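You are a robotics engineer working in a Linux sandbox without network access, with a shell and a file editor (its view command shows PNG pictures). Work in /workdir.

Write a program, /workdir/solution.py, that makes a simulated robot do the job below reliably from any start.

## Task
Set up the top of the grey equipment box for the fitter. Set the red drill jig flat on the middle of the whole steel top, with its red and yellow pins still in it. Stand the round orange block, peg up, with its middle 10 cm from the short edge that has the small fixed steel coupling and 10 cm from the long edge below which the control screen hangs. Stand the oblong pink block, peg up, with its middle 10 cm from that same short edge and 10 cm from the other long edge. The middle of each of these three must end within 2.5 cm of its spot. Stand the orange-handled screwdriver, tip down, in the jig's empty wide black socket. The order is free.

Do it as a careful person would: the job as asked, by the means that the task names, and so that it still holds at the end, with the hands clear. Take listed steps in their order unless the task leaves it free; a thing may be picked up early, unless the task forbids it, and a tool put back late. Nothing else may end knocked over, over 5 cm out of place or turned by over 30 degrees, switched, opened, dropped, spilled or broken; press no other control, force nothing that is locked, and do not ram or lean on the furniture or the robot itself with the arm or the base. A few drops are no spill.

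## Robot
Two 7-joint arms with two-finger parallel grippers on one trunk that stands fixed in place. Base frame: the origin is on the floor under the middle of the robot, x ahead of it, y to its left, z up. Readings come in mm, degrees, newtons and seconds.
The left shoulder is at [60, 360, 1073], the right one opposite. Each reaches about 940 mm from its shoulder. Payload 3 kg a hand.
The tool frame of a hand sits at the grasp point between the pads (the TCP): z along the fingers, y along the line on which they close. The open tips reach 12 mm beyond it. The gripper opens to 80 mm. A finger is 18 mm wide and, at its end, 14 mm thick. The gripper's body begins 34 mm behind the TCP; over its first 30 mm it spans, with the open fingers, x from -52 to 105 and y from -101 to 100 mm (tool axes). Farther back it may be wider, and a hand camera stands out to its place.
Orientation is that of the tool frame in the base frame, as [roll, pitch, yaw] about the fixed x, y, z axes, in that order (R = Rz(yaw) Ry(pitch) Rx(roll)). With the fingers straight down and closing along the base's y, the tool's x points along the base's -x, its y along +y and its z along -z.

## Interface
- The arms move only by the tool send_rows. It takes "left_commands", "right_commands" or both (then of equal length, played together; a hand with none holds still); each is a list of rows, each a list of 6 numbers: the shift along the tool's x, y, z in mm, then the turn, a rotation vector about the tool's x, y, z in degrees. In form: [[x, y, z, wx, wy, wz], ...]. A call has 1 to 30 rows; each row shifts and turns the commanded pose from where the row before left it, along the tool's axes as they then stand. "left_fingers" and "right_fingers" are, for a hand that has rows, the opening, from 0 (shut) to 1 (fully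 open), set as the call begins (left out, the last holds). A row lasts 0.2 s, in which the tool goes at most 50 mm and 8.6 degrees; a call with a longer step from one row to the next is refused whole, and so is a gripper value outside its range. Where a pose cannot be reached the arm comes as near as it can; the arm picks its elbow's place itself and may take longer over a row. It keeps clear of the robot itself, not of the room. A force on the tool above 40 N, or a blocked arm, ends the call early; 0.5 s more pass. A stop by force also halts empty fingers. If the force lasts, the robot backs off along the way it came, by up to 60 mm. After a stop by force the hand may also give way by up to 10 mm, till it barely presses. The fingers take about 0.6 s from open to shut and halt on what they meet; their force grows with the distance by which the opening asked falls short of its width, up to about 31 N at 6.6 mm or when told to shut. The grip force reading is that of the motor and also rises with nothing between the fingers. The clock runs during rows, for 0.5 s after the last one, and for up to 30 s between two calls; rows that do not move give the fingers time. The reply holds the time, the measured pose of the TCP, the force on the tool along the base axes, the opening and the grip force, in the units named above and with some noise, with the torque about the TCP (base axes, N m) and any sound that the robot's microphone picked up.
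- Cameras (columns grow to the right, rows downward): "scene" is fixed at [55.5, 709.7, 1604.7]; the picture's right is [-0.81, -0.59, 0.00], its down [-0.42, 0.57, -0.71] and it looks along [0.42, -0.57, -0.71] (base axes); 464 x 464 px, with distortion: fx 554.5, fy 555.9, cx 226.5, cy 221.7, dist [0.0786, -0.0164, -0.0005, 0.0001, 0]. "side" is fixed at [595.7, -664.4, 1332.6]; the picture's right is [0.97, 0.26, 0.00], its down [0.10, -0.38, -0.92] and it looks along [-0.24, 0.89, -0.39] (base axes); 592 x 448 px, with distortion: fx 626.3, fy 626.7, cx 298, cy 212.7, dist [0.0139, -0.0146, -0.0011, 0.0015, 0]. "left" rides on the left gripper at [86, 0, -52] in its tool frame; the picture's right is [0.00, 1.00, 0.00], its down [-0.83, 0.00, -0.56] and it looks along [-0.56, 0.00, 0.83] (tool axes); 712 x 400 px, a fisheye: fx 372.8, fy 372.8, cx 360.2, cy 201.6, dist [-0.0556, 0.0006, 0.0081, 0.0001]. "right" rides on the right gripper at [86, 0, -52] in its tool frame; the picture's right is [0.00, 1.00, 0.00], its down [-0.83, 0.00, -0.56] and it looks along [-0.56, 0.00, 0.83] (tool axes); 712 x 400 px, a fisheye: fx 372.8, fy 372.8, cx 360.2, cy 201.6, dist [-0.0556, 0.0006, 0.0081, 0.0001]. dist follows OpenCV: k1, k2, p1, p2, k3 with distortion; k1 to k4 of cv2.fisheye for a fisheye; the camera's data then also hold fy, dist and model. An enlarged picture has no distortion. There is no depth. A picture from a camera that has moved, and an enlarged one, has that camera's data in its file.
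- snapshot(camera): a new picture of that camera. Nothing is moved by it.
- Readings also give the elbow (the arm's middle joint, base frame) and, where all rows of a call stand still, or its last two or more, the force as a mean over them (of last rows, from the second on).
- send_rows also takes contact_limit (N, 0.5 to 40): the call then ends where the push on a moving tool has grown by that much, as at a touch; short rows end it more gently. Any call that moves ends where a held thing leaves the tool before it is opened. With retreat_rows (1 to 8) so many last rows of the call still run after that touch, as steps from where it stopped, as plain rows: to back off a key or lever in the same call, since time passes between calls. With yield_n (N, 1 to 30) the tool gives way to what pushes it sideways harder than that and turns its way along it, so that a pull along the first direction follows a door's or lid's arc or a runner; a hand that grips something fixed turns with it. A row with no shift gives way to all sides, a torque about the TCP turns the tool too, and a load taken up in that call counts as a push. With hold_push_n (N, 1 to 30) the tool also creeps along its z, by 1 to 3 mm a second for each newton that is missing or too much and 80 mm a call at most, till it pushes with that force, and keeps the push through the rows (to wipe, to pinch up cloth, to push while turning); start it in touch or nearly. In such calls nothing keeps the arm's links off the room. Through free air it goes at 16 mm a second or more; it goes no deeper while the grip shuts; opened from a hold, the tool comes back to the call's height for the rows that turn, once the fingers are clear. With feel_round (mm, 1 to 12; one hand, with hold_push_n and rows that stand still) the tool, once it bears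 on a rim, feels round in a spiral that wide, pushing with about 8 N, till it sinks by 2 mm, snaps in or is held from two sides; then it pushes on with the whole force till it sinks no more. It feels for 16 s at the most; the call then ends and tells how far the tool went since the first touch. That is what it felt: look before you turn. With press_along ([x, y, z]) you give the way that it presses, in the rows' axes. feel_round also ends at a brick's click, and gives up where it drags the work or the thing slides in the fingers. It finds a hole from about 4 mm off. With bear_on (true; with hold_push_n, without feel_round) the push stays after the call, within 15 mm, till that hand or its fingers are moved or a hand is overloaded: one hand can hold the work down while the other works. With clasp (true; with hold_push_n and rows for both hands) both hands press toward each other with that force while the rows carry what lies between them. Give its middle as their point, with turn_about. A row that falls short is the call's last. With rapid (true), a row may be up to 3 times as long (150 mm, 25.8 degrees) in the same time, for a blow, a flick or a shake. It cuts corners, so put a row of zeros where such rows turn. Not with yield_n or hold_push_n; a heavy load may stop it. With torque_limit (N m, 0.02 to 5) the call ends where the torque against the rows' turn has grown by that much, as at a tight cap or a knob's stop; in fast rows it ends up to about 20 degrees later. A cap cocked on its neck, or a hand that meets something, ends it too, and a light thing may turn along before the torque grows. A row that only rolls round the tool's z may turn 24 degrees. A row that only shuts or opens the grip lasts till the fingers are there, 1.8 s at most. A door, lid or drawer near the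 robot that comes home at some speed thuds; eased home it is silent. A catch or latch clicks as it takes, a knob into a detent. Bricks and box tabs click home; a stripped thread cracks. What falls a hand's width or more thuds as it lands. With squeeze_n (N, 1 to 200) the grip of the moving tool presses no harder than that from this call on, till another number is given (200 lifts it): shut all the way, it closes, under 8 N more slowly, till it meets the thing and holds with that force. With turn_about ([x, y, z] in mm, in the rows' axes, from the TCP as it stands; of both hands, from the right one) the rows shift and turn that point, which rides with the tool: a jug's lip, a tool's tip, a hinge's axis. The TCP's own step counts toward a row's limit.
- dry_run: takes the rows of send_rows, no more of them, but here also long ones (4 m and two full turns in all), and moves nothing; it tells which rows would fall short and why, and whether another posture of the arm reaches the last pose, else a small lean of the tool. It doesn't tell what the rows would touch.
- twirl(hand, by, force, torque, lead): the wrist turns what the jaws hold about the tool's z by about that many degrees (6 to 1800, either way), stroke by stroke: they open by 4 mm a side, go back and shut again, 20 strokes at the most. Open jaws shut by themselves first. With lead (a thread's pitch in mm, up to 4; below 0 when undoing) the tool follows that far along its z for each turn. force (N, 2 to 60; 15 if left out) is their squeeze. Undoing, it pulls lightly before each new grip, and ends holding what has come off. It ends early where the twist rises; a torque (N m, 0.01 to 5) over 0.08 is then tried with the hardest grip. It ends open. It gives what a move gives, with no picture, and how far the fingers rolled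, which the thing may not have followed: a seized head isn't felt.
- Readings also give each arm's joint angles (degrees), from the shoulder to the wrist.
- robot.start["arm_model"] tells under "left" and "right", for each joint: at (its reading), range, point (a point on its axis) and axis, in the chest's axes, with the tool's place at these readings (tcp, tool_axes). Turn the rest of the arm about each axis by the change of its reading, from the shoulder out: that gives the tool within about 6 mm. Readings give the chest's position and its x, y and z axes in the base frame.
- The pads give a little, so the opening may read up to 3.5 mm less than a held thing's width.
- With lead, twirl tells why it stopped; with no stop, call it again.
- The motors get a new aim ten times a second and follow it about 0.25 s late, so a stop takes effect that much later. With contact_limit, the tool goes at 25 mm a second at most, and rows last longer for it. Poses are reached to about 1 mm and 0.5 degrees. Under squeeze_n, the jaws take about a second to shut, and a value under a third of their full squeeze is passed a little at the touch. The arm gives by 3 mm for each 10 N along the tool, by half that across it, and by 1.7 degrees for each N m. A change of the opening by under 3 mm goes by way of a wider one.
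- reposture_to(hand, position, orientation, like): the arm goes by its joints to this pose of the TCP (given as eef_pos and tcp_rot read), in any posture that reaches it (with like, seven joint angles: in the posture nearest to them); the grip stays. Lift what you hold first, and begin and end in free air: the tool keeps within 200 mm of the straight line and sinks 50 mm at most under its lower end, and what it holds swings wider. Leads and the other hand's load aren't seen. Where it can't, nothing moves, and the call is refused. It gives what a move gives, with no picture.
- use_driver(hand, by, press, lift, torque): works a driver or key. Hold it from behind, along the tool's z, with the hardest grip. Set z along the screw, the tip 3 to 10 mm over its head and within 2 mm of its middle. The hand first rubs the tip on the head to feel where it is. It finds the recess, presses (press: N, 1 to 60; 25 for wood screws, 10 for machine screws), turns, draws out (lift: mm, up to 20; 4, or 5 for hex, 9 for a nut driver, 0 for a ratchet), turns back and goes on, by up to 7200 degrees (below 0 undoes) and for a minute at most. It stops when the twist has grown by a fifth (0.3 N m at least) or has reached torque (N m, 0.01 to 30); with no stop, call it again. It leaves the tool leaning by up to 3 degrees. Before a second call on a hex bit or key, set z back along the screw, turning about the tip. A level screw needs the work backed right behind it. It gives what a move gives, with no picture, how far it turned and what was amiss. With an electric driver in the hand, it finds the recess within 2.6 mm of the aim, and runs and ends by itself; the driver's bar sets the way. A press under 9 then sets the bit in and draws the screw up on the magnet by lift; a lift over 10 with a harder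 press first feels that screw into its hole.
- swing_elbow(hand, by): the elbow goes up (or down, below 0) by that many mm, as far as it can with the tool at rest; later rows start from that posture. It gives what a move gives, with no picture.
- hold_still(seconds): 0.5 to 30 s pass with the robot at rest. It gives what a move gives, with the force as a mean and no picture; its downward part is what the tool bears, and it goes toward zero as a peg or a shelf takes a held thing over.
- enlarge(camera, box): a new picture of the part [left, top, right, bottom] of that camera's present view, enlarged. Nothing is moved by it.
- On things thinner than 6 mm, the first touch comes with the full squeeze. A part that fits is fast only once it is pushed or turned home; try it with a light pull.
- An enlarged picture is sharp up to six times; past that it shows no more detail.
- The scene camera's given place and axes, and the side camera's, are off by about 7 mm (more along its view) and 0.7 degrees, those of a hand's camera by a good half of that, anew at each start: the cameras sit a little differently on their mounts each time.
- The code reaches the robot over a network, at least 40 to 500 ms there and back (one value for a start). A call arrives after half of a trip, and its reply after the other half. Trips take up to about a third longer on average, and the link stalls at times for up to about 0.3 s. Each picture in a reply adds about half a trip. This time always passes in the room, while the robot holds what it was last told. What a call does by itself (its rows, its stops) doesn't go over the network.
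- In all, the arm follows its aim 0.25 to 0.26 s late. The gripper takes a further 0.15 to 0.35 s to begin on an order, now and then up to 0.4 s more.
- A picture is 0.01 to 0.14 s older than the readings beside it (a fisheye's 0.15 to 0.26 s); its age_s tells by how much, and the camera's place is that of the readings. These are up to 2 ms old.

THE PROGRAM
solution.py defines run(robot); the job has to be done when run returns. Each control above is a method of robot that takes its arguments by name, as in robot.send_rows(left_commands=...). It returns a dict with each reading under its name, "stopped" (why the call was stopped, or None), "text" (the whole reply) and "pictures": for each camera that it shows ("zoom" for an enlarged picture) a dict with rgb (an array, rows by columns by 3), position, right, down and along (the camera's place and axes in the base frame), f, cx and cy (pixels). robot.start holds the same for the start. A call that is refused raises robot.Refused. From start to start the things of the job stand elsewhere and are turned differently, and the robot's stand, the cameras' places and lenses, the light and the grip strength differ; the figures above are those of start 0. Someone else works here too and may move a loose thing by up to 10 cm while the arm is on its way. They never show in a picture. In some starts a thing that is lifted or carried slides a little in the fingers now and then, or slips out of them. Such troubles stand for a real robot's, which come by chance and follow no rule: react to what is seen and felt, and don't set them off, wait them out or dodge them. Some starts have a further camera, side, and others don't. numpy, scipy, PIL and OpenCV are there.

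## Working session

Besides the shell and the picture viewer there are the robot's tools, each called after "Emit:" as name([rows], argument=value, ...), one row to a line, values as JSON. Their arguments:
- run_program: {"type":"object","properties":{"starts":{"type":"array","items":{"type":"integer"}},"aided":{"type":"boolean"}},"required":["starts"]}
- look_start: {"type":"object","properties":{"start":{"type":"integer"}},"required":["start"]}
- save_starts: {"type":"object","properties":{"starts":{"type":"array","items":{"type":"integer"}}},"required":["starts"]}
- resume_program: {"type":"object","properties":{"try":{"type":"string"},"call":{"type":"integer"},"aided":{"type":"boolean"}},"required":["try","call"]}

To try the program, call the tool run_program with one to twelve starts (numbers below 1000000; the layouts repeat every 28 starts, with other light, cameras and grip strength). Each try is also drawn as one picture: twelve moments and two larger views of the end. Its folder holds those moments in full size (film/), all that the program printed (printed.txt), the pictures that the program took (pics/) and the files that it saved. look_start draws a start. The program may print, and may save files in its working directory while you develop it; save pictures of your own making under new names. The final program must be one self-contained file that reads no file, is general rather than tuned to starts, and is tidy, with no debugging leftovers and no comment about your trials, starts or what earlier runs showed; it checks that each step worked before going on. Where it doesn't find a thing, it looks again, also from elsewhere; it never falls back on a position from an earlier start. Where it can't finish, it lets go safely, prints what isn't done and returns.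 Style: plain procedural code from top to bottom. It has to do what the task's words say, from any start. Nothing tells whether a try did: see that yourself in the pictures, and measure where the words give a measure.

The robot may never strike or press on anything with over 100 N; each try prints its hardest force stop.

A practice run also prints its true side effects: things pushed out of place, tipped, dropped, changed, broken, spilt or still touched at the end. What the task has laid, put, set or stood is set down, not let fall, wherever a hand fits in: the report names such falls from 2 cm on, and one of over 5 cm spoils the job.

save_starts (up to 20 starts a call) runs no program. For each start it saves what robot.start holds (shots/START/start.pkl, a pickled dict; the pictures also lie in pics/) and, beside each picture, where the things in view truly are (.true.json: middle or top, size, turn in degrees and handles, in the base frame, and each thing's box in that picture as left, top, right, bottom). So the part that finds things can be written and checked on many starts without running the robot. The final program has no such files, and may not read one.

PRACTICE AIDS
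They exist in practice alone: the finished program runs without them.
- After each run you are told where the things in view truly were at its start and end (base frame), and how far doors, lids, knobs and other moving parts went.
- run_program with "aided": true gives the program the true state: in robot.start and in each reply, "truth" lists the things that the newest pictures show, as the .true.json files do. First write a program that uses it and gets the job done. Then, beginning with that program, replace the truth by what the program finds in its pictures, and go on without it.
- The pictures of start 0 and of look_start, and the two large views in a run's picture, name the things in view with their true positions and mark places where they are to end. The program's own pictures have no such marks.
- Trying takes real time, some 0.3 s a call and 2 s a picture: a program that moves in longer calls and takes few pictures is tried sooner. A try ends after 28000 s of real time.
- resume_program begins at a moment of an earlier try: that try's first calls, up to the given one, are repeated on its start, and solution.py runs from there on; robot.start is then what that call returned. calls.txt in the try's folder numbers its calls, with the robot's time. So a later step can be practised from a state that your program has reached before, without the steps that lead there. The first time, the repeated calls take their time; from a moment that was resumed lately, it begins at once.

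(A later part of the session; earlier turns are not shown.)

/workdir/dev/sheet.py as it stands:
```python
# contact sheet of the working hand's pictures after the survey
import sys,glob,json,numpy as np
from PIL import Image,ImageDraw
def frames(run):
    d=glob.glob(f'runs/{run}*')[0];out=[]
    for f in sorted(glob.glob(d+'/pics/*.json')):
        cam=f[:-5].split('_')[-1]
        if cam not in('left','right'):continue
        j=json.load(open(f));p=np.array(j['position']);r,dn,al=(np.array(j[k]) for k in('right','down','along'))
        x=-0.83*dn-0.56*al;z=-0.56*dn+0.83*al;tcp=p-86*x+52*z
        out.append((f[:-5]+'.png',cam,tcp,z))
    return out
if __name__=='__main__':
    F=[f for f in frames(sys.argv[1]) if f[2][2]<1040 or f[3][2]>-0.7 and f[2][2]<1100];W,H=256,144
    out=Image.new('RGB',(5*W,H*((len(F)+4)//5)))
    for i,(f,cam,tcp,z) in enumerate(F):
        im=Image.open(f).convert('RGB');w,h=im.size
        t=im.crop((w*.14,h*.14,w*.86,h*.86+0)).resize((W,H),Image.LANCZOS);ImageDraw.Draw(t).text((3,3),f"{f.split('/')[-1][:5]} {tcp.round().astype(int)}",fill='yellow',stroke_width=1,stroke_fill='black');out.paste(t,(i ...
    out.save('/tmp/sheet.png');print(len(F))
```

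View /tmp/ends_033.png

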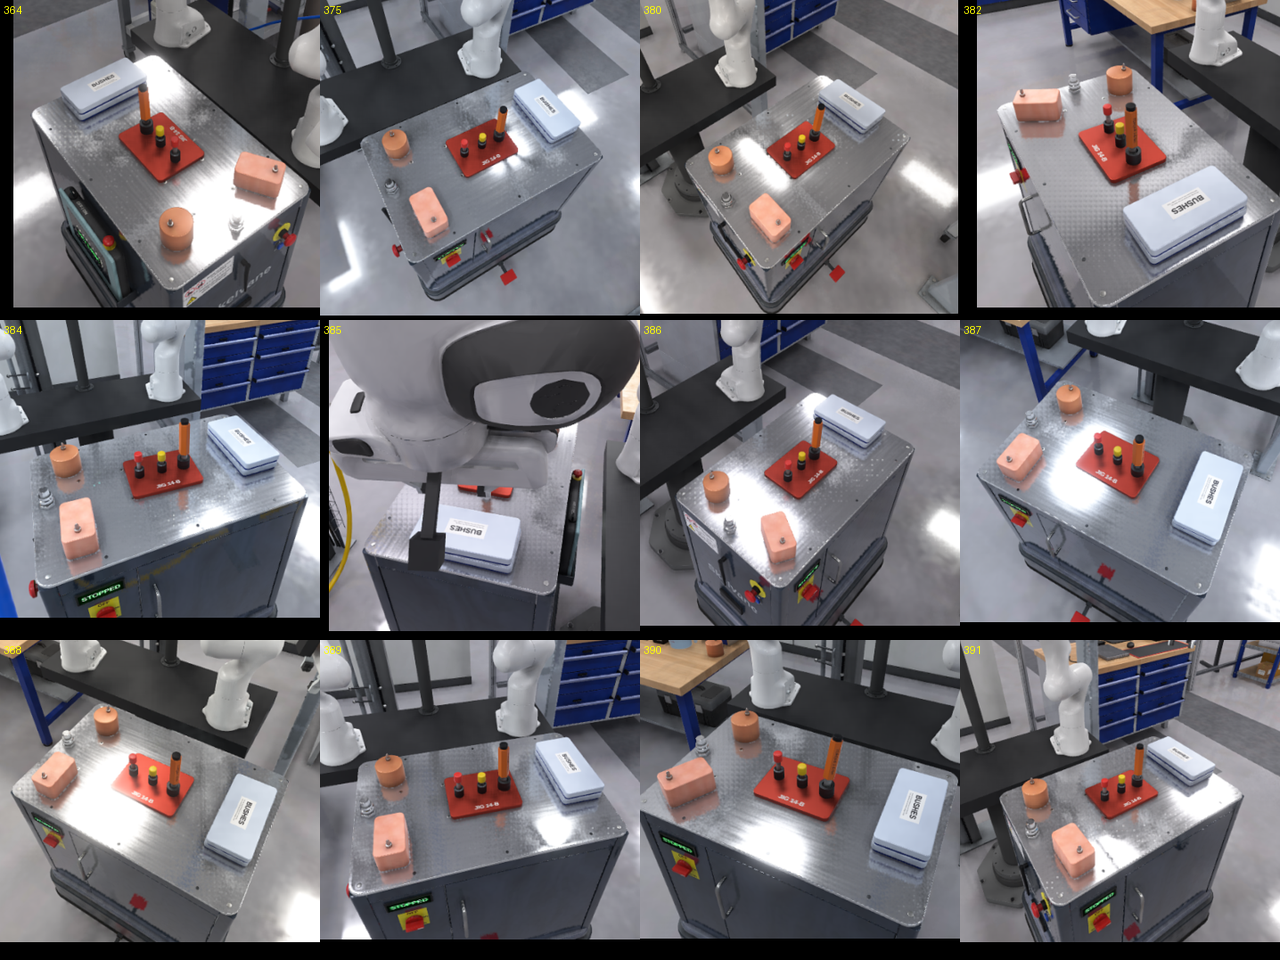

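View /workdir/runs/033_start389/film.png

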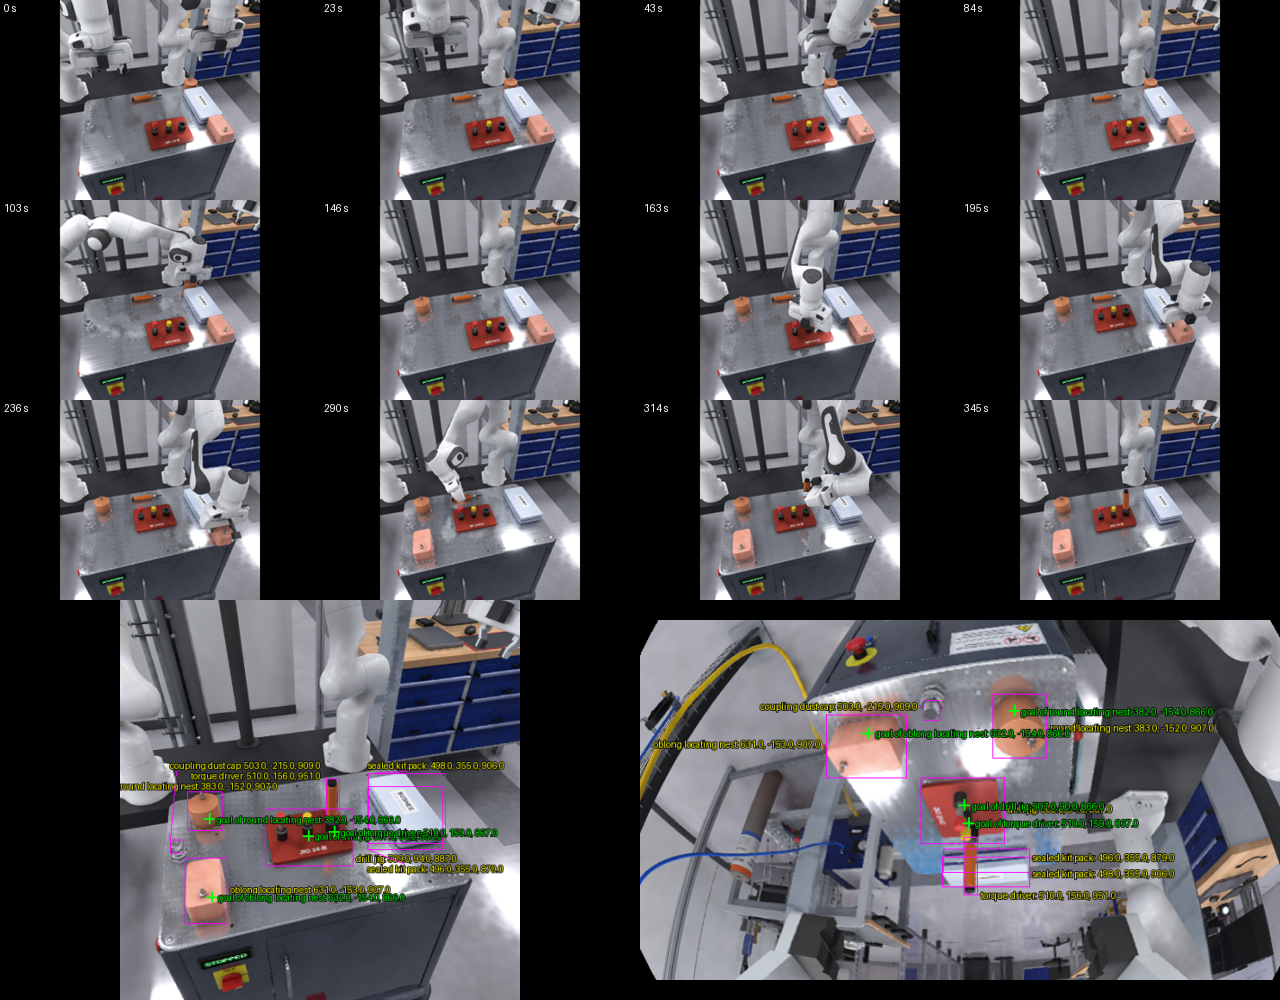

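```bash
cd /workdir; tail -n +150 runs/033_start389/calls.txt; python dev/sheet.py 033_start389; cat src/g_act.py
```

```text
150 288.9 s send_rows
151 289.8 s send_rows
152 290.7 s send_rows
153 294.0 s send_rows
154 295.8 s send_rows
155 297.1 s hold_still
156 297.2 s snapshot
157 297.6 s enlarge
158 297.9 s snapshot
159 298.2 s enlarge
160 298.6 s snapshot
161 298.9 s snapshot
162 299.3 s enlarge
163 304.8 s send_rows
164 306.0 s hold_still
165 306.2 s snapshot
166 306.6 s enlarge
167 306.9 s snapshot
168 307.2 s enlarge
169 307.6 s snapshot
170 307.9 s snapshot
171 308.2 s enlarge
172 312.6 s send_rows
173 313.8 s hold_still
174 314.0 s snapshot
175 314.3 s enlarge
176 314.6 s snapshot
177 315.0 s enlarge
178 315.3 s snapshot
179 315.7 s snapshot
180 316.0 s enlarge
181 317.9 s send_rows
182 318.8 s send_rows
183 322.7 s send_rows
184 323.6 s send_rows
185 324.5 s send_rows
186 325.4 s send_rows
187 327.8 s send_rows
188 329.1 s send_rows
189 331.6 s send_rows
190 333.1 s send_rows
191 335.1 s send_rows
192 337.6 s reposture_to
193 338.8 s hold_still
194 339.0 s snapshot
195 339.4 s snapshot
196 339.7 s snapshot
197 340.0 s snapshot
198 343.9 s hold_still
199 344.1 s snapshot
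200 344.4 s snapshot
16

# ---------------------------------------------------------------- handling

def holds(world, hand, name):
    narrowest, widest = GRIPS[name]["held"]
    return narrowest < world["reading"][hand + "_width"] < widest


def let_go(world, hand, name):
    """Open the fingers and take the hand clear."""
    world["holding"] = None
    set_fingers(world, hand, np.clip(world["reading"][hand + "_width"] + 24, GRIPS[name]["opening"], 80))
    pose = drawn_back(grip_pose(world, hand))
    follow(world, hand, [pose], 8)
    follow(world, hand, [above(world, hand, pose)[0]])


def pick(world, plan):
    """Look at the thing from just above it and, if all is as planned for, grip it."""
    name, hand, planned = plan["name"], plan["hand"], dict(world["poses"])
    clear, high = above(world, hand, plan["grasp"])
    if not park(world, other(hand)):
        return False
    if miss(world, hand, clear) > 130 or miss(world, hand, above(world, hand, grip_pose(world, hand))[0]) > 5:
        if not travel(world, hand, high, inverse(world["arms"][hand], high[None], plan["joints"])[0][0]):
            world["failed grasps"].append(plan["grasp"])
            return False
    world["parked"].discard(hand)
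    follow(world, hand, [clear], **{hand + "_fingers": GRIPS[name]["opening"] / 80})
    if not look(world, [name]):
        world["failed grasps"].append(plan["grasp"])
        return False
    if any(differs(thing, planned.get(thing, frame()), pose) for thing, pose in world["poses"].items()):
        return False

    shift, spin = difference(planned[name], world["poses"][name])
    grasp = moved(plan["grasp"], shift, spin * [0, 0, name != "round"])
    if not reach_round(world, hand, grasp):
        world["failed grasps"].append(grasp)
        return False
    set_fingers(world, hand, 0)
    if not holds(world, hand, name):
        let_go(world, hand, name)
        return False
    world["holding"] = hand, riders(world, name)
    return True


def reach_round(world, hand, grasp):
    """Lower the open fingers round a thing, slowly at the end. If they meet something, rise again."""
    over, near = (moved(grasp, upward(rise)) for rise in (max(grip_pose(world, hand)[2, 3] - grasp[2, 3], 25), 25))
    if settle(world, hand, over) and follow(world, hand, [near], 5, contact_limit=5) and settle(world, hand, near):
        follow(world, hand, [grasp], 2, contact_limit=5)
    if miss(world, hand, grasp) < 6:
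        return True
    follow(world, hand, [over], 15)
    return False


def set_down(world, hand, name, depth):
    """Lower a thing until the top takes its weight, let go and look where it is."""
    if holds(world, hand, name):
        lowest = moved(grip_pose(world, hand), upward(-depth - 14))
        follow(world, hand, [lowest], 2, contact_limit=3 + (0 if is_slid(world, name) else GRIPS[name]["weight"]))
    pose, load = world["poses"][name], world["holding"][1]
    place = [*pose[:2, 3], world["height"] + HANDLE_RADIUS * (name == "driver")]
    world["poses"][name] = frame(place, upward(azimuth(pose[:3, 1]) - 90))
    let_go(world, hand, name)
    look(world, load)


def back_off(world, hand, name, way, lift):
    """Go back along the way to the nearest place where the carried thing can stand clear of the others."""
    here = grip_pose(world, hand)
    passed = way[np.linalg.norm(difference(here, way)[0], axis=1).argmin()::-1]
    load = placed(passed @ np.linalg.inv(here) @ world["poses"][name], LOAD_POINTS[name]) - upward(lift)
    clear = np.append(gaps(bystanders(world, name), load).min(0) > 8, True)
    follow(world, hand, passed[:clear.argmax() + 1], 10)


def carry(world, plan):
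    """If the thing sits in the fingers as planned, lift it, take it along the planned way and set it down.

    A light bump on the way, as when the thing has slid down, ends the carry so that it is gripped anew.
    Once that has happened with the jig, it stays on the top and is slid the rest of the way.
    """
    name, hand, start = plan["name"], plan["hand"], grip_pose(world, plan["hand"])
    expected = world["poses"][name]
    update(world, take_views(world, [hand]), name, False)
    if np.linalg.norm(difference(expected, world["poses"][name])[0]) > 15:
        let_go(world, hand, name)
        return
    world["poses"][name] = expected
    fading = np.linspace(1, 0, len(plan["way"]))[:, None]
    shift, spin = difference(plan["grasp"], start)
    way = moved(plan["way"], shift * fading, spin * fading)
    lifted = follow(world, hand, way[:1], 6) and holds(world, hand, name)
    arrived = lifted and follow(world, hand, way, contact_limit=GRIPS[name]["weight"] if is_slid(world, name) else 3)
    if holds(world, hand, name) and not arrived:
        world["failed grasps"].append(start)
        back_off(world, hand, name, way, way[0, 2, 3] - start[2, 3])
    set_down(world, hand, name, grip_pose(world, hand)[2, 3] - start[2, 3])
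    if name == "jig" and not arrived:
        world["jig too heavy"] = True


def watch_driver(world, hand, doubt):
    """See how the screwdriver sits in the fingers. True if it is still held.

    A sideways slip of its tip by less than doubt is put down to the pictures.
    """
    gripped = world["poses"]["driver"]
    if not holds(world, hand, "driver"):
        return False
    if not look(world, ["driver"], world["cameras"], placed(gripped, TIP * 0.6)):
        return False
    slip = placed(world["poses"]["driver"], TIP) - placed(gripped, TIP)
    slide = gripped[:3, 1] * (gripped[:3, 1] @ slip)
    if np.linalg.norm(slip - slide) < doubt:
        world["poses"]["driver"] = moved(gripped, slide)
    return holds(world, hand, "driver")


def seat_driver(world, hand):
    """Lower the tip into the socket, trying round about where the collar lands on the rim. True once it is in."""
    driver, floor = world["poses"]["driver"], placed(world["poses"]["jig"], SOCKET_FLOOR)
    seated = frame(floor + upward(TIP[1]), turn_tip_down(driver)) @ frame(-driver[:3, 3]) @ grip_pose(world, hand)
    hover, low = moved(seated, SOCKET_RIM - SOCKET_FLOOR + upward(TIP_HOVER)), moved(seated, upward(COLLAR_CLEAR))
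    rings = [(0, 0), *((3, angle) for angle in range(0, 360, 60)), *((5.5, angle) for angle in range(0, 360, 36))]
    if settle(world, hand, hover) and follow(world, hand, [low], 3, contact_limit=4):
        for radius, angle in rings:
            pose = moved(low, placed(frame(spin=upward(angle)), [radius, 0, 0]))
            settle(world, hand, pose)
            follow(world, hand, [moved(pose, upward(-COLLAR_CLEAR - 5))], 1.5, contact_limit=4)
            if tip_in_jig(world)[0][2] > SEATED and angle == 0 and not watch_driver(world, hand, 30):
                break
            if not holds(world, hand, "driver"):
                break
            if tip_in_jig(world)[0][2] < SEATED:
                return True
            follow(world, hand, [pose], 4)
    if holds(world, hand, "driver"):
        follow(world, hand, [moved(grip_pose(world, hand), upward(hover[2, 3] - grip_pose(world, hand)[2, 3]))], 8)
    return False


def stand_driver(world, hand):
    """Turn the gripped screwdriver tip down and stand it in the socket; failing that, lay it back."""
    start, passed = grip_pose(world, hand), []
    for doubt in (6, 6, 6, 0, 0, 0):
        if not watch_driver(world, hand, doubt):
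            break
        tip, lean = tip_in_jig(world)
        if np.linalg.norm(tip[:2]) < 10 and lean < 5:
            if seat_driver(world, hand):
                let_go(world, hand, "driver")
                return
        else:
            joints = np.array([world["reading"][hand + "_joint angles"]], float)
            plan = plan_stand(world, {hand: (grip_pose(world, hand)[None], joints, np.zeros(1))})
            if not plan:
                break
            way = plan["turning"] if lean > 45 else plan["crossing"]
            passed.append(way[0])
            if not follow(world, hand, way, 20):
                break
            passed += list(way[1:])
    if holds(world, hand, "driver"):
        world["failed grasps"].append(start)
        follow(world, hand, passed[::-1], 20)
    set_down(world, hand, "driver", grip_pose(world, hand)[2, 3] - start[2, 3])


# ---------------------------------------------------------------- the job

def pins_seen(world, views):
    """Whether the pictures show the yellow and the red cap above their bushes."""
    shown = []
    for cap, hues in ([0, 0, 73], (0.6, 1.3)), ([0, -65, 88], (-0.3, 0.35)):
        votes = []
        for view in views:
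            grid = ground_grid(placed(world["poses"]["jig"], cap), 4, world["height"] + cap[2], 2.0)
            pixels = project(world, view, grid)
            if in_sight(view, grid, pixels).all():
                red, green, blue = np.median(sample(view["image"], pixels), (0, 1))
                votes.append(red > 1.15 * blue and hues[0] < (green - blue) / (red - blue) < hues[1])
        shown.append(2 * sum(votes) >= len(votes) > 0)
    return all(shown)


def find_top(world):
    """Survey from more and more sides until the top and its coupling are found."""
    views = [make_view(world, camera, picture) for camera, picture in world["reading"]["pictures"].items()]
    for hand in HANDS:
        park(world, hand)
    views += take_views(world, world["cameras"])
    return any(survey(world, views, swing) for swing in (0, 30, -60))


def work(world):
    """Do whatever is open, one thing at a time, until a last look with both hands clear finds nothing to do."""
    searches, checked = 0, False
    for _ in range(30):
        lost = [name for name in JOB if name in world["unsure"]]
        open_jobs = [name for name in JOB if name not in lost and not in_place(world, name)]
        if lost and searches < 4:
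            look_elsewhere(world, lost[0], searches)
            searches += 1
            continue
        plan = open_jobs and next_plan(world, open_jobs)
        if plan:
            checked = False
            if pick(world, plan):
                if "way" in plan:
                    carry(world, plan)
                else:
                    stand_driver(world, plan["hand"])
                searches *= bool(lost)
        elif checked:
            return
        else:
            for hand in HANDS:
                park(world, hand)
            look(world, JOB, world["cameras"])
            checked = True


def run(robot):
    start = robot.start
    world = {"robot": robot, "reading": start, "cameras": list(start["pictures"]),
             "arms": {hand: read_arm(start, hand) for hand in HANDS},
             "mounts": {camera: np.zeros(6) for camera in start["pictures"]},
             "pad shifts": {hand: frame() for hand in HANDS},
             "height": TOP_HEIGHT, "middle": np.array([600.0, 0.0, TOP_HEIGHT]),
             "poses": {}, "unsure": set(), "parked": set(), "failed grasps": [], "holding": None,
             "jig too heavy": False}
    found = False
    try:
        found = find_top(world)
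        if found:
            work(world)
    except robot.Refused as refusal:
        print("Stopped, as the robot refused a call:", refusal)
        if world["holding"]:
            hand, load = world["holding"]
            set_down(world, hand, load[0], 120)
    for hand in HANDS:
        park(world, hand)

    if not found:
        print("Not done: the top of the box and its coupling were not found, so nothing was moved.")
        return
    problems = [f"the {TITLES[name]} is not seen in its place" for name in JOB
                if name in world["unsure"] or not in_place(world, name)]
    if "jig" in world["poses"] and not pins_seen(world, take_views(world, HANDS)):
        problems.append("the two pins are not seen in the jig")
    print("Not done: " + "; ".join(problems) + "." if problems else "Done: all four things are in their places.")
```

View /workdir/runs/033_start385/film.png

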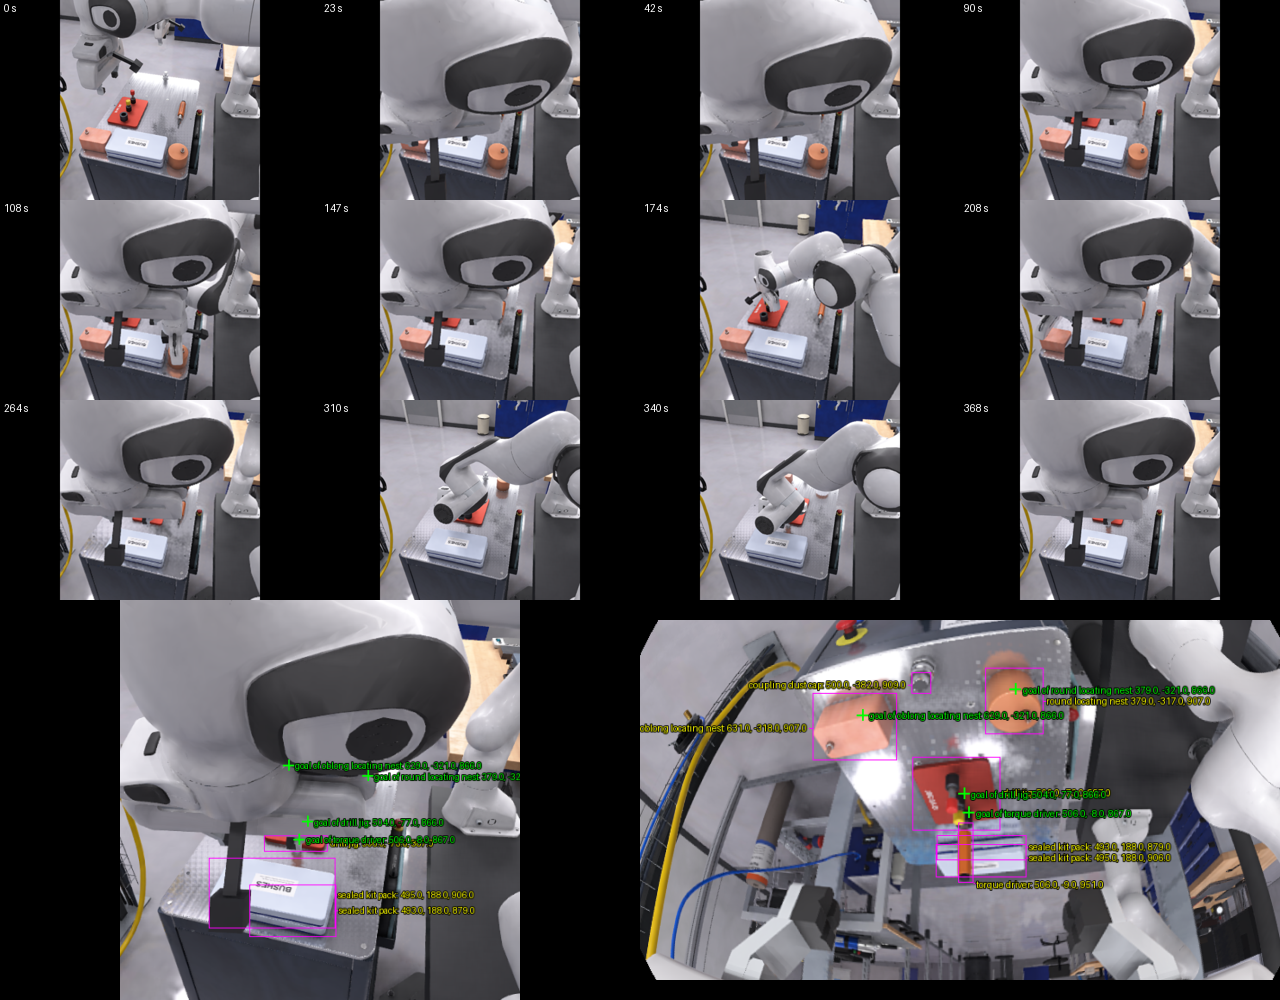

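View /tmp/sheet.png

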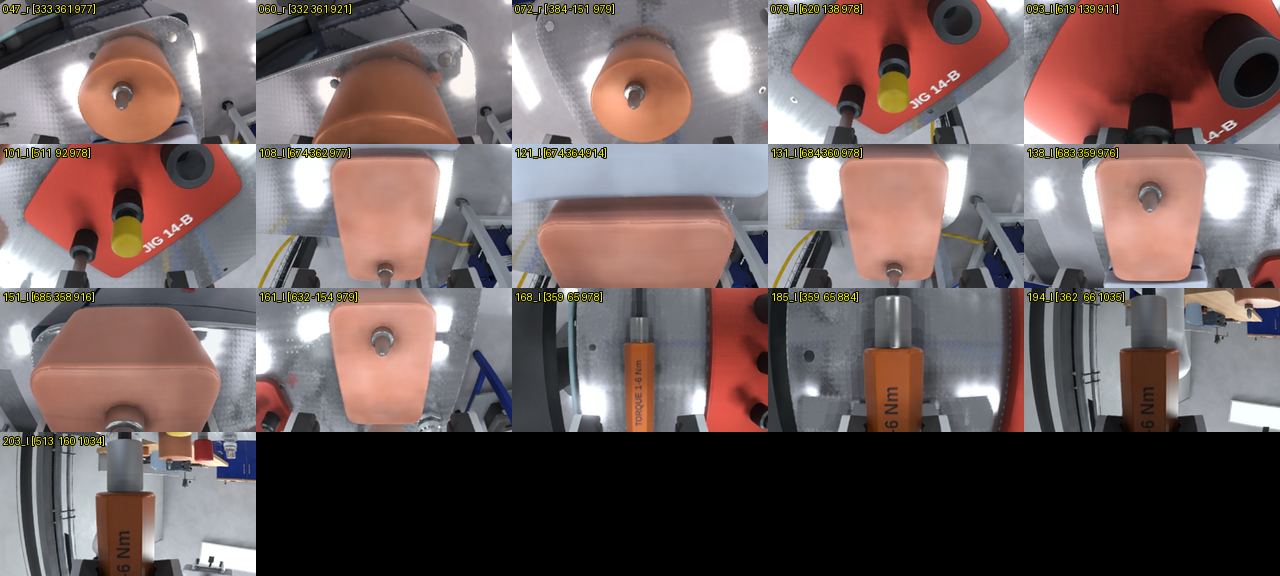

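```bash
cd /workdir; cat dev/debug.py; cat build.sh; cat src/d_move.py
```

```text
# ================= debug =================
import time as _time, pickle as _pickle, traceback as _tb
np.set_printoptions(precision=1,suppress=True,linewidth=200)
_D={'truth':{},'n':0,'t0':_time.time()}
_NM={'drill jig':'jig','round locating nest':'round','oblong locating nest':'oblong','torque driver':'driver','sealed kit pack':'packs'}
_CEN={'jig':[0,0,21],'round':[0,0,41.5],'oblong':[0,0,41.5],'driver':[0,25.2,0],'packs':[0,0,26]}
def _log(*a):
    with open('log.txt','a') as f: print(f"[{_D['W']['reading']['clock'] if 'W' in _D else 0:.0f}s/{_time.time()-_D['t0']:.0f}]",*a,file=f)
def _truth(r):
    for t in r.get('truth',[]) or []:
        if t['name'] in _NM:_D['truth'][_NM[t['name']]]=t
def _wrap(name,after,before=None):
    f=globals()[name]
    def g(*a,**k):
        _D['W']=a[0]
        c=before(*a,**k) if before else None
        r=f(*a,**k);after(r,c,*a,**k);return r
    globals()[name]=g
def _errs(W,names=FACES):
    o=''
    for n in names:
        if n in W['poses'] and n in _D['truth']:
            t=_D['truth'][n];d=placed(W['poses'][n],_CEN[n])-t['centre']
            o+=f" {n}{'?' if n in W['unsure'] else ''} {d if n=='driver' else d[:2]}"+(f" tilt{t['tilt']}" if t.get('tilt') else '')
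    return o
def _cmd(r,c,W,name,**k):
    _truth(r)
    if r.get('stopped'):
        h='left' if 'left_commands' in k or k.get('hand')=='left' else 'right'
        _log('    stop',name,h,str(r['stopped'])[:150],np.array(r[h+'_eef_pos']),r[h+'_ft_force'],r[h+'_torque'],r[h+'_width'])
    for key in r:
        if 'sound' in key or 'heard' in key:_log('    sound',r[key])
_wrap('command',_cmd)
def _tv(r,c,W,*a,**k):
    _D['n']+=1
    keep={k:v for k,v in W.items() if k not in('robot','reading')};keep['reading']={k:v for k,v in W['reading'].items() if k not in('pictures','text')}
    _pickle.dump((keep,[dict(v,image=v['image'].astype(np.uint8),blocked=v['blocked'].astype(np.uint16)) for v in r],dict(_D['truth'])),open(f"look{_D['n']:02d}.pkl",'wb'))
_wrap('take_views',_tv)
_mv=make_view
_sc={}
def _tp(r,c,W,views,name,*a,**k):_sc.setdefault(name,[]).append(f'{r[0]:.2f}/{r[1]}')
_wrap('try_pose',_tp)
def _lk(r,c,W,wanted,*a,**k):
    _log('  look',_D['n'],wanted,r,' '.join(f"{n}:{v[0]}{'>'+max(v) if len(v)>1 else ''}" for n,v in _sc.items()),'|',_errs(W))
    if 'driver' in wanted and 'jig' in W['poses'] and W['poses']['driver'][2,1]<-.5:_log('     tip',*tip_in_jig(W))
_wrap('look',_lk,lambda *a,**k:_sc.clear())
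_wrap('look_elsewhere',_lk,lambda *a,**k:_sc.clear())
def _sv(r,c,W,*a):
    _log('survey',r,_errs(W),'height',round(W['height'],1),'pads',[p[:3,3] for p in W['pad shifts'].values()],'top',W['middle'],round(float(azimuth(W['top'][:3,0])),1) if r else None)
_wrap('survey',_sv)
def _pl(p,c,W,*a):
    if not p:return _log('NO PLAN',a)
    g=p['grasp'];o=f"PLAN {p['name']} {p['hand']} h{(azimuth(g[:3,1])+90)%360-180:.0f} t{np.degrees(np.arcsin(-g[2,0])):.0f} at{g[:3,3]} c{p['cost']:.0f}"
    if 'way' in p:w=p['way'];o+=f" lift{w[0][2,3]-g[2,3]:.0f} turn{difference(g,w[-1])[1][2]:.0f} to{w[-1][:2,3]}"
    else:e=p['crossing'][-1];o+=f" az{azimuth(e[:3,2]):.0f} lev{np.degrees(np.arcsin(-e[2,2])):.0f} cam{'UP' if e[2,0]>0 else 'DN'}"
    _log(o)
_wrap('next_plan',_pl)
def _fo(r,c,W,h,poses,*a,**k):
    s,w=difference(grip_pose(W,h),poses[-1])
    if not r and not W['reading']['stopped'] or r and miss(W,h,poses[-1])>5:_log('    follow',r,h,s,w,W['reading'][h+'_joint angles'],W['reading']['text'][-200:] if not r else '')
_wrap('follow',_fo)
_wrap('travel',lambda r,c,W,h,p,q:r or _log('    TRAVEL FAILED',h,p[:3,3],q,grip_pose(W,h)[:3,3]))
_wrap('reach_round',lambda r,c,W,h,g:_log('  reach',r,*difference(grip_pose(W,h),g)))
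_wrap('set_fingers',lambda r,c,W,h,o:_log('  fingers',h,o,'->',r,W['reading'][h+'_gripper_force'],W['reading'][h+'_ft_force']))
_wrap('pick',lambda r,c,W,p:r or _log('  pick gave up'))
_wrap('plan_stand',lambda r,c,W,o:_log('  plan_stand',r and round(r['cost'])))
_wrap('back_off',lambda r,c,W,h,n,*a:_log('  BACK_OFF',n,c,'->',grip_pose(W,h)[:3,3],W['reading'][h+'_width'],_errs(W,[n,'jig']),_D['truth'].get(n,{}).get('centre')),lambda W,h,*a:grip_pose(W,h)[:3,3])
_wrap('seat_driver',lambda r,c,W,h:_log('  seat',r))
def _up(r,c,W,V,name,wanted,*a):
    if len(V)==1 and W['holding'] and W['holding'][1][0]==name and not wanted:_log('  gripcheck',_D['n'],name,*difference(c,W['poses'][name]),_sc.get(name),_errs(W,[name]))
_wrap('update',_up,lambda W,V,name,*a:(_sc.pop(name,0) if len(V)==1 else 0,W['poses'].get(name))[1])
_run=run
def run(robot):
    _truth(robot.start)
    if 0 and int(robot.start['pictures']['scene']['rgb'].sum())%2:robot.start['pictures'].pop('side',None);_log('no side')
    try:_run(robot)
    except Exception:
        print(_tb.format_exc()[-900:])
    _log('END')
#!/bin/bash
cd /workdir
cat src/*.py > solution.py
[ "$1" = d ] && cat dev/debug.py >> solution.py
python -m py_compile solution.py && wc -l solution.py

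# ---------------------------------------------------------------- moving

def command(world, name, **arguments):
    """Call one of the robot's controls. The poses of things in a hand go along with it."""
    hand, load = world["holding"] or (HANDS[0], ())
    before = tool_pose(world, hand)
    world["reading"] = getattr(world["robot"], name)(**arguments)
    for thing in load:
        world["poses"][thing] = tool_pose(world, hand) @ np.linalg.inv(before) @ world["poses"][thing]
    return world["reading"]


def miss(world, hand, pose):
    """How far the hand is from a pose, with a degree counted as 2 mm."""
    shift, spin = difference(grip_pose(world, hand), pose)
    return np.linalg.norm(shift) + 2 * np.linalg.norm(spin)


def follow(world, hand, poses, step=30.0, **options):
    """Take the hand through poses. False if it is stopped or falls short."""
    way = [grip_pose(world, hand)]
    for pose in poses:
        shift, spin = difference(way[-1], pose)
        count = int(max(np.linalg.norm(shift) / step, np.linalg.norm(spin) / 6)) + 1
        way += list(between(way[-1], pose, np.arange(1, count + 1)[:, None] / count))
    for first in range(1, len(way), 30):
        part = np.array([grip_pose(world, hand), *way[first:first + 30]])
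        tools = part @ np.linalg.inv(world["pad shifts"][hand])
        steps = np.linalg.inv(tools[:-1]) @ tools[1:]
        rows = np.c_[steps[:, :3, 3], spin_of(steps)].tolist()
        if command(world, "send_rows", **{hand + "_commands": rows}, **options)["stopped"]:
            return False
        if np.linalg.norm(difference(grip_pose(world, hand), part[-1])[0]) > 15 or miss(world, hand, part[-1]) > 20:
            return False
    return True


def settle(world, hand, pose):
    """Bring the hand exactly to a pose close by."""
    for _ in range(3):
        if miss(world, hand, pose) > 0.8:
            follow(world, hand, [pose], 15)
    return miss(world, hand, pose) < 4


def set_fingers(world, hand, opening):
    reading = command(world, "send_rows", **{hand + "_commands": [[0.0] * 6], hand + "_fingers": float(opening) / 80})
    return reading[hand + "_width"]


def skyline(world):
    """Height of the tallest thing on the top."""
    corners = [placed(pose, part["corners"]) for name, pose in world["poses"].items() for part in SHAPES[name]]
    return np.vstack([*corners, upward([world["height"] + 90])])[:, 2].max()


def above(world, hand, poses):
    """The poses raised just clear of all things, and further to where the arm may travel by its joints."""
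    lowest = placed(poses, np.vstack([HAND_POINTS, finger_points(80)]))[..., 2].min(-1)
    inward = (world["arms"][hand]["point"][0] - poses[..., :3, 3]) * [1, 1, 0]
    reach = np.linalg.norm(inward, axis=-1, keepdims=True)
    clear = moved(poses, upward(np.maximum(skyline(world) + 8 - lowest, 0)))
    rise = np.maximum(skyline(world) + 70 + 60 * (poses[..., 2, 2] > -0.8) - lowest, 0)
    return clear, moved(poses, upward(rise) + inward / reach * 45 * (reach > 600) * (rise > 0)[..., None])


def drawn_back(poses):
    """Where the hand goes first on letting go: straight up, or back and up if it lies on its side."""
    return moved(poses, upward(30) - 48 * poses[..., :3, 2] * (poses[..., 2:3, 2] > -0.8))


def travel(world, hand, pose, joints):
    """Rise clear of the things, then go by the joints to a pose in free air."""
    clear, high = above(world, hand, grip_pose(world, hand))
    if miss(world, hand, high) > 8:
        follow(world, hand, [clear, high])
    if miss(world, hand, above(world, hand, grip_pose(world, hand))[0]) > 1:
        return False
    tool = pose @ np.linalg.inv(world["pad shifts"][hand])
    angles = Rotation.from_matrix(tool[:3, :3]).as_euler("xyz", degrees=True)
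    world["parked"].discard(hand)
    try:
        command(world, "reposture_to", hand=hand, position=tool[:3, 3].tolist(), orientation=angles.tolist(),
                like=joints.tolist())
    except world["robot"].Refused:
        return False
    return miss(world, hand, pose) < 15


def travel_to_best(world, hand, poses, costs):
    """Travel to the cheapest of some poses that the arm reaches with ease."""
    joints, room = inverse(world["arms"][hand], poses)
    order = [index for index in np.argsort(costs) if room[index] > 8 and np.isfinite(costs[index])]
    return any(travel(world, hand, poses[index], joints[index]) for index in order[:3])


def park(world, hand):
    """Put a hand high up on its own side, with its camera on the middle of the top."""
    if hand not in world["parked"]:
        side, middle = (1 if hand == "left" else -1), world["middle"]
        place = np.array([420.0, side * np.clip(side * middle[1] + 450, 400, 600), world["height"] + 400])
        sight = middle - place
        slant = np.degrees(np.arctan2(np.linalg.norm(sight[:2]), -sight[2]))
        swings, tilts = combinations(range(-60, 61, 10), range(0, 31, 5))
        poses = frame(place) @ hand_down(azimuth(sight) + swings, tilts)
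        if travel_to_best(world, hand, poses, np.abs(swings) + np.abs(slant - 30 - tilts)):
            world["parked"].add(hand)
    return hand in world["parked"]


def aim_camera(world, hand, target, distance, heading, tilt):
    """Point a hand's camera at a target, as nearly from the given distance and direction as the arm can."""
    swings, tilts, farther = combinations(range(-90, 91, 15), range(-30, 31, 10), (1, 1.25, 1.5))
    sight = np.array([86, 0, -52]) + np.outer(distance * farther, [-0.43, 0, 0.9])
    poses = frame(target) @ hand_down(heading + swings, tilts) @ frame(-sight)
    x, y, z = poses[:, :3, 3].T
    allowed = (z > skyline(world) + 85) & (x > 280) & (y * (1 if hand == "left" else -1) > -200)
    costs = np.where(allowed, np.abs(swings) + np.abs(tilts - tilt) + 80 * (farther - 1), np.inf)
    return park(world, other(hand)) and travel_to_best(world, hand, poses, costs)
```

```bash
cd /workdir; ./build.sh d; cat dev/lg.sh
```

```text
1535 solution.py
#!/bin/bash
# compact log
sed -E 's/stopped in row ([0-9]+) \((left|right) hand\): the force on the tool changed by as much as was asked; the commanded pose now lies on the row.s line, as far along as ?t?h?e?/touch r\1/; s/; the commanded pose is now the m[a-z ]*//; s/send_rows //; s/ +/ /g; s/\[ /[/g' runs/$1*/log.txt | cut -c1-${2:-200}
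```

Emit:
run_program(starts=[389], aided=true)

```text
start 389: the program ran to its end; ended at 534 s after 324 calls; force stops 0; side effects: none; picture: runs/034_start389/film.png
truly, at the start (base frame, mm): drill jig middle [617.0, 140.0, 887.0], turned 0.0 degrees; equipment box top top [507.0, 40.0, 866.0], turned 0.0 degrees; round locating nest middle [333.0, 360.0, 907.0], turned 0.0 degrees; oblong locating nest middle [672.0, 365.0, 907.0], turned 1.0 degrees; torque driver middle [357.0, 90.0, 879.0], turned 0.0 degrees; jig's bush socket top [617.0, 205.0, 867.0], turned 0.0 degrees; sealed kit pack middle [498.0, 355.0, 906.0], turned 1.0 degrees; coupling dust cap middle [503.0, -215.0, 909.0], turned 0.0 degrees; red locating pin middle [617.0, 75.0, 919.0], turned 0.0 degrees; sealed kit pack middle [496.0, 355.0, 879.0], turned 0.0 degrees; yellow locating pin middle [617.0, 140.0, 911.0], turned 0.0 degrees
truly, at the end (base frame, mm): drill jig middle [505.0, 92.0, 887.0], turned 1.0 degrees; equipment box top top [507.0, 40.0, 866.0], turned 0.0 degrees; round locating nest middle [381.0, -153.0, 907.0], turned -2.0 degrees; oblong locating nest middle [633.0, -152.0, 907.0], turned 1.0 degrees; torque driver middle [504.0, 164.0, 951.0], turned -40.0 degrees; jig's bush socket top [505.0, 157.0, 867.0], turned 1.0 degrees; coupling dust cap middle [503.0, -215.0, 909.0], turned 0.0 degrees; sealed kit pack middle [498.0, 355.0, 906.0], turned 1.0 degrees; sealed kit pack middle [496.0, 355.0, 879.0], turned 0.0 degrees
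truly, parts that move: pendant power switch turns from 0 (shut) to 90 (open) degrees: 90 at the start, 90 to 90 on the way, 90 at the end; pendant stop button slides from 0 (shut) to 5 (open) mm: 0 at the start, 0 to 0 on the way, 0 at the end; emergency stop button slides from 0 (shut) to 6 (open) mm: 0 at the start, 0 to 0 on the way, 0 at the end; equipment box isolator turns from 0 (shut) to 90 (open) degrees: 90 at the start, 90 to 90 on the way, 90 at the end; equipment box door turns from 0 (shut) to 110 (open) degrees: 0 at the start, 0 to 0 on the way, 0 at the end; antenna turns from 0 (shut) to 180 (open) degrees: 0 at the start, 0 to 0 on the way, 0 at the end; blue reset button slides from 0 (shut) to 3 (open) mm: -0 at the start, -0 to -0 on the way, -0 at the end
Done: all four things are in their places.
```

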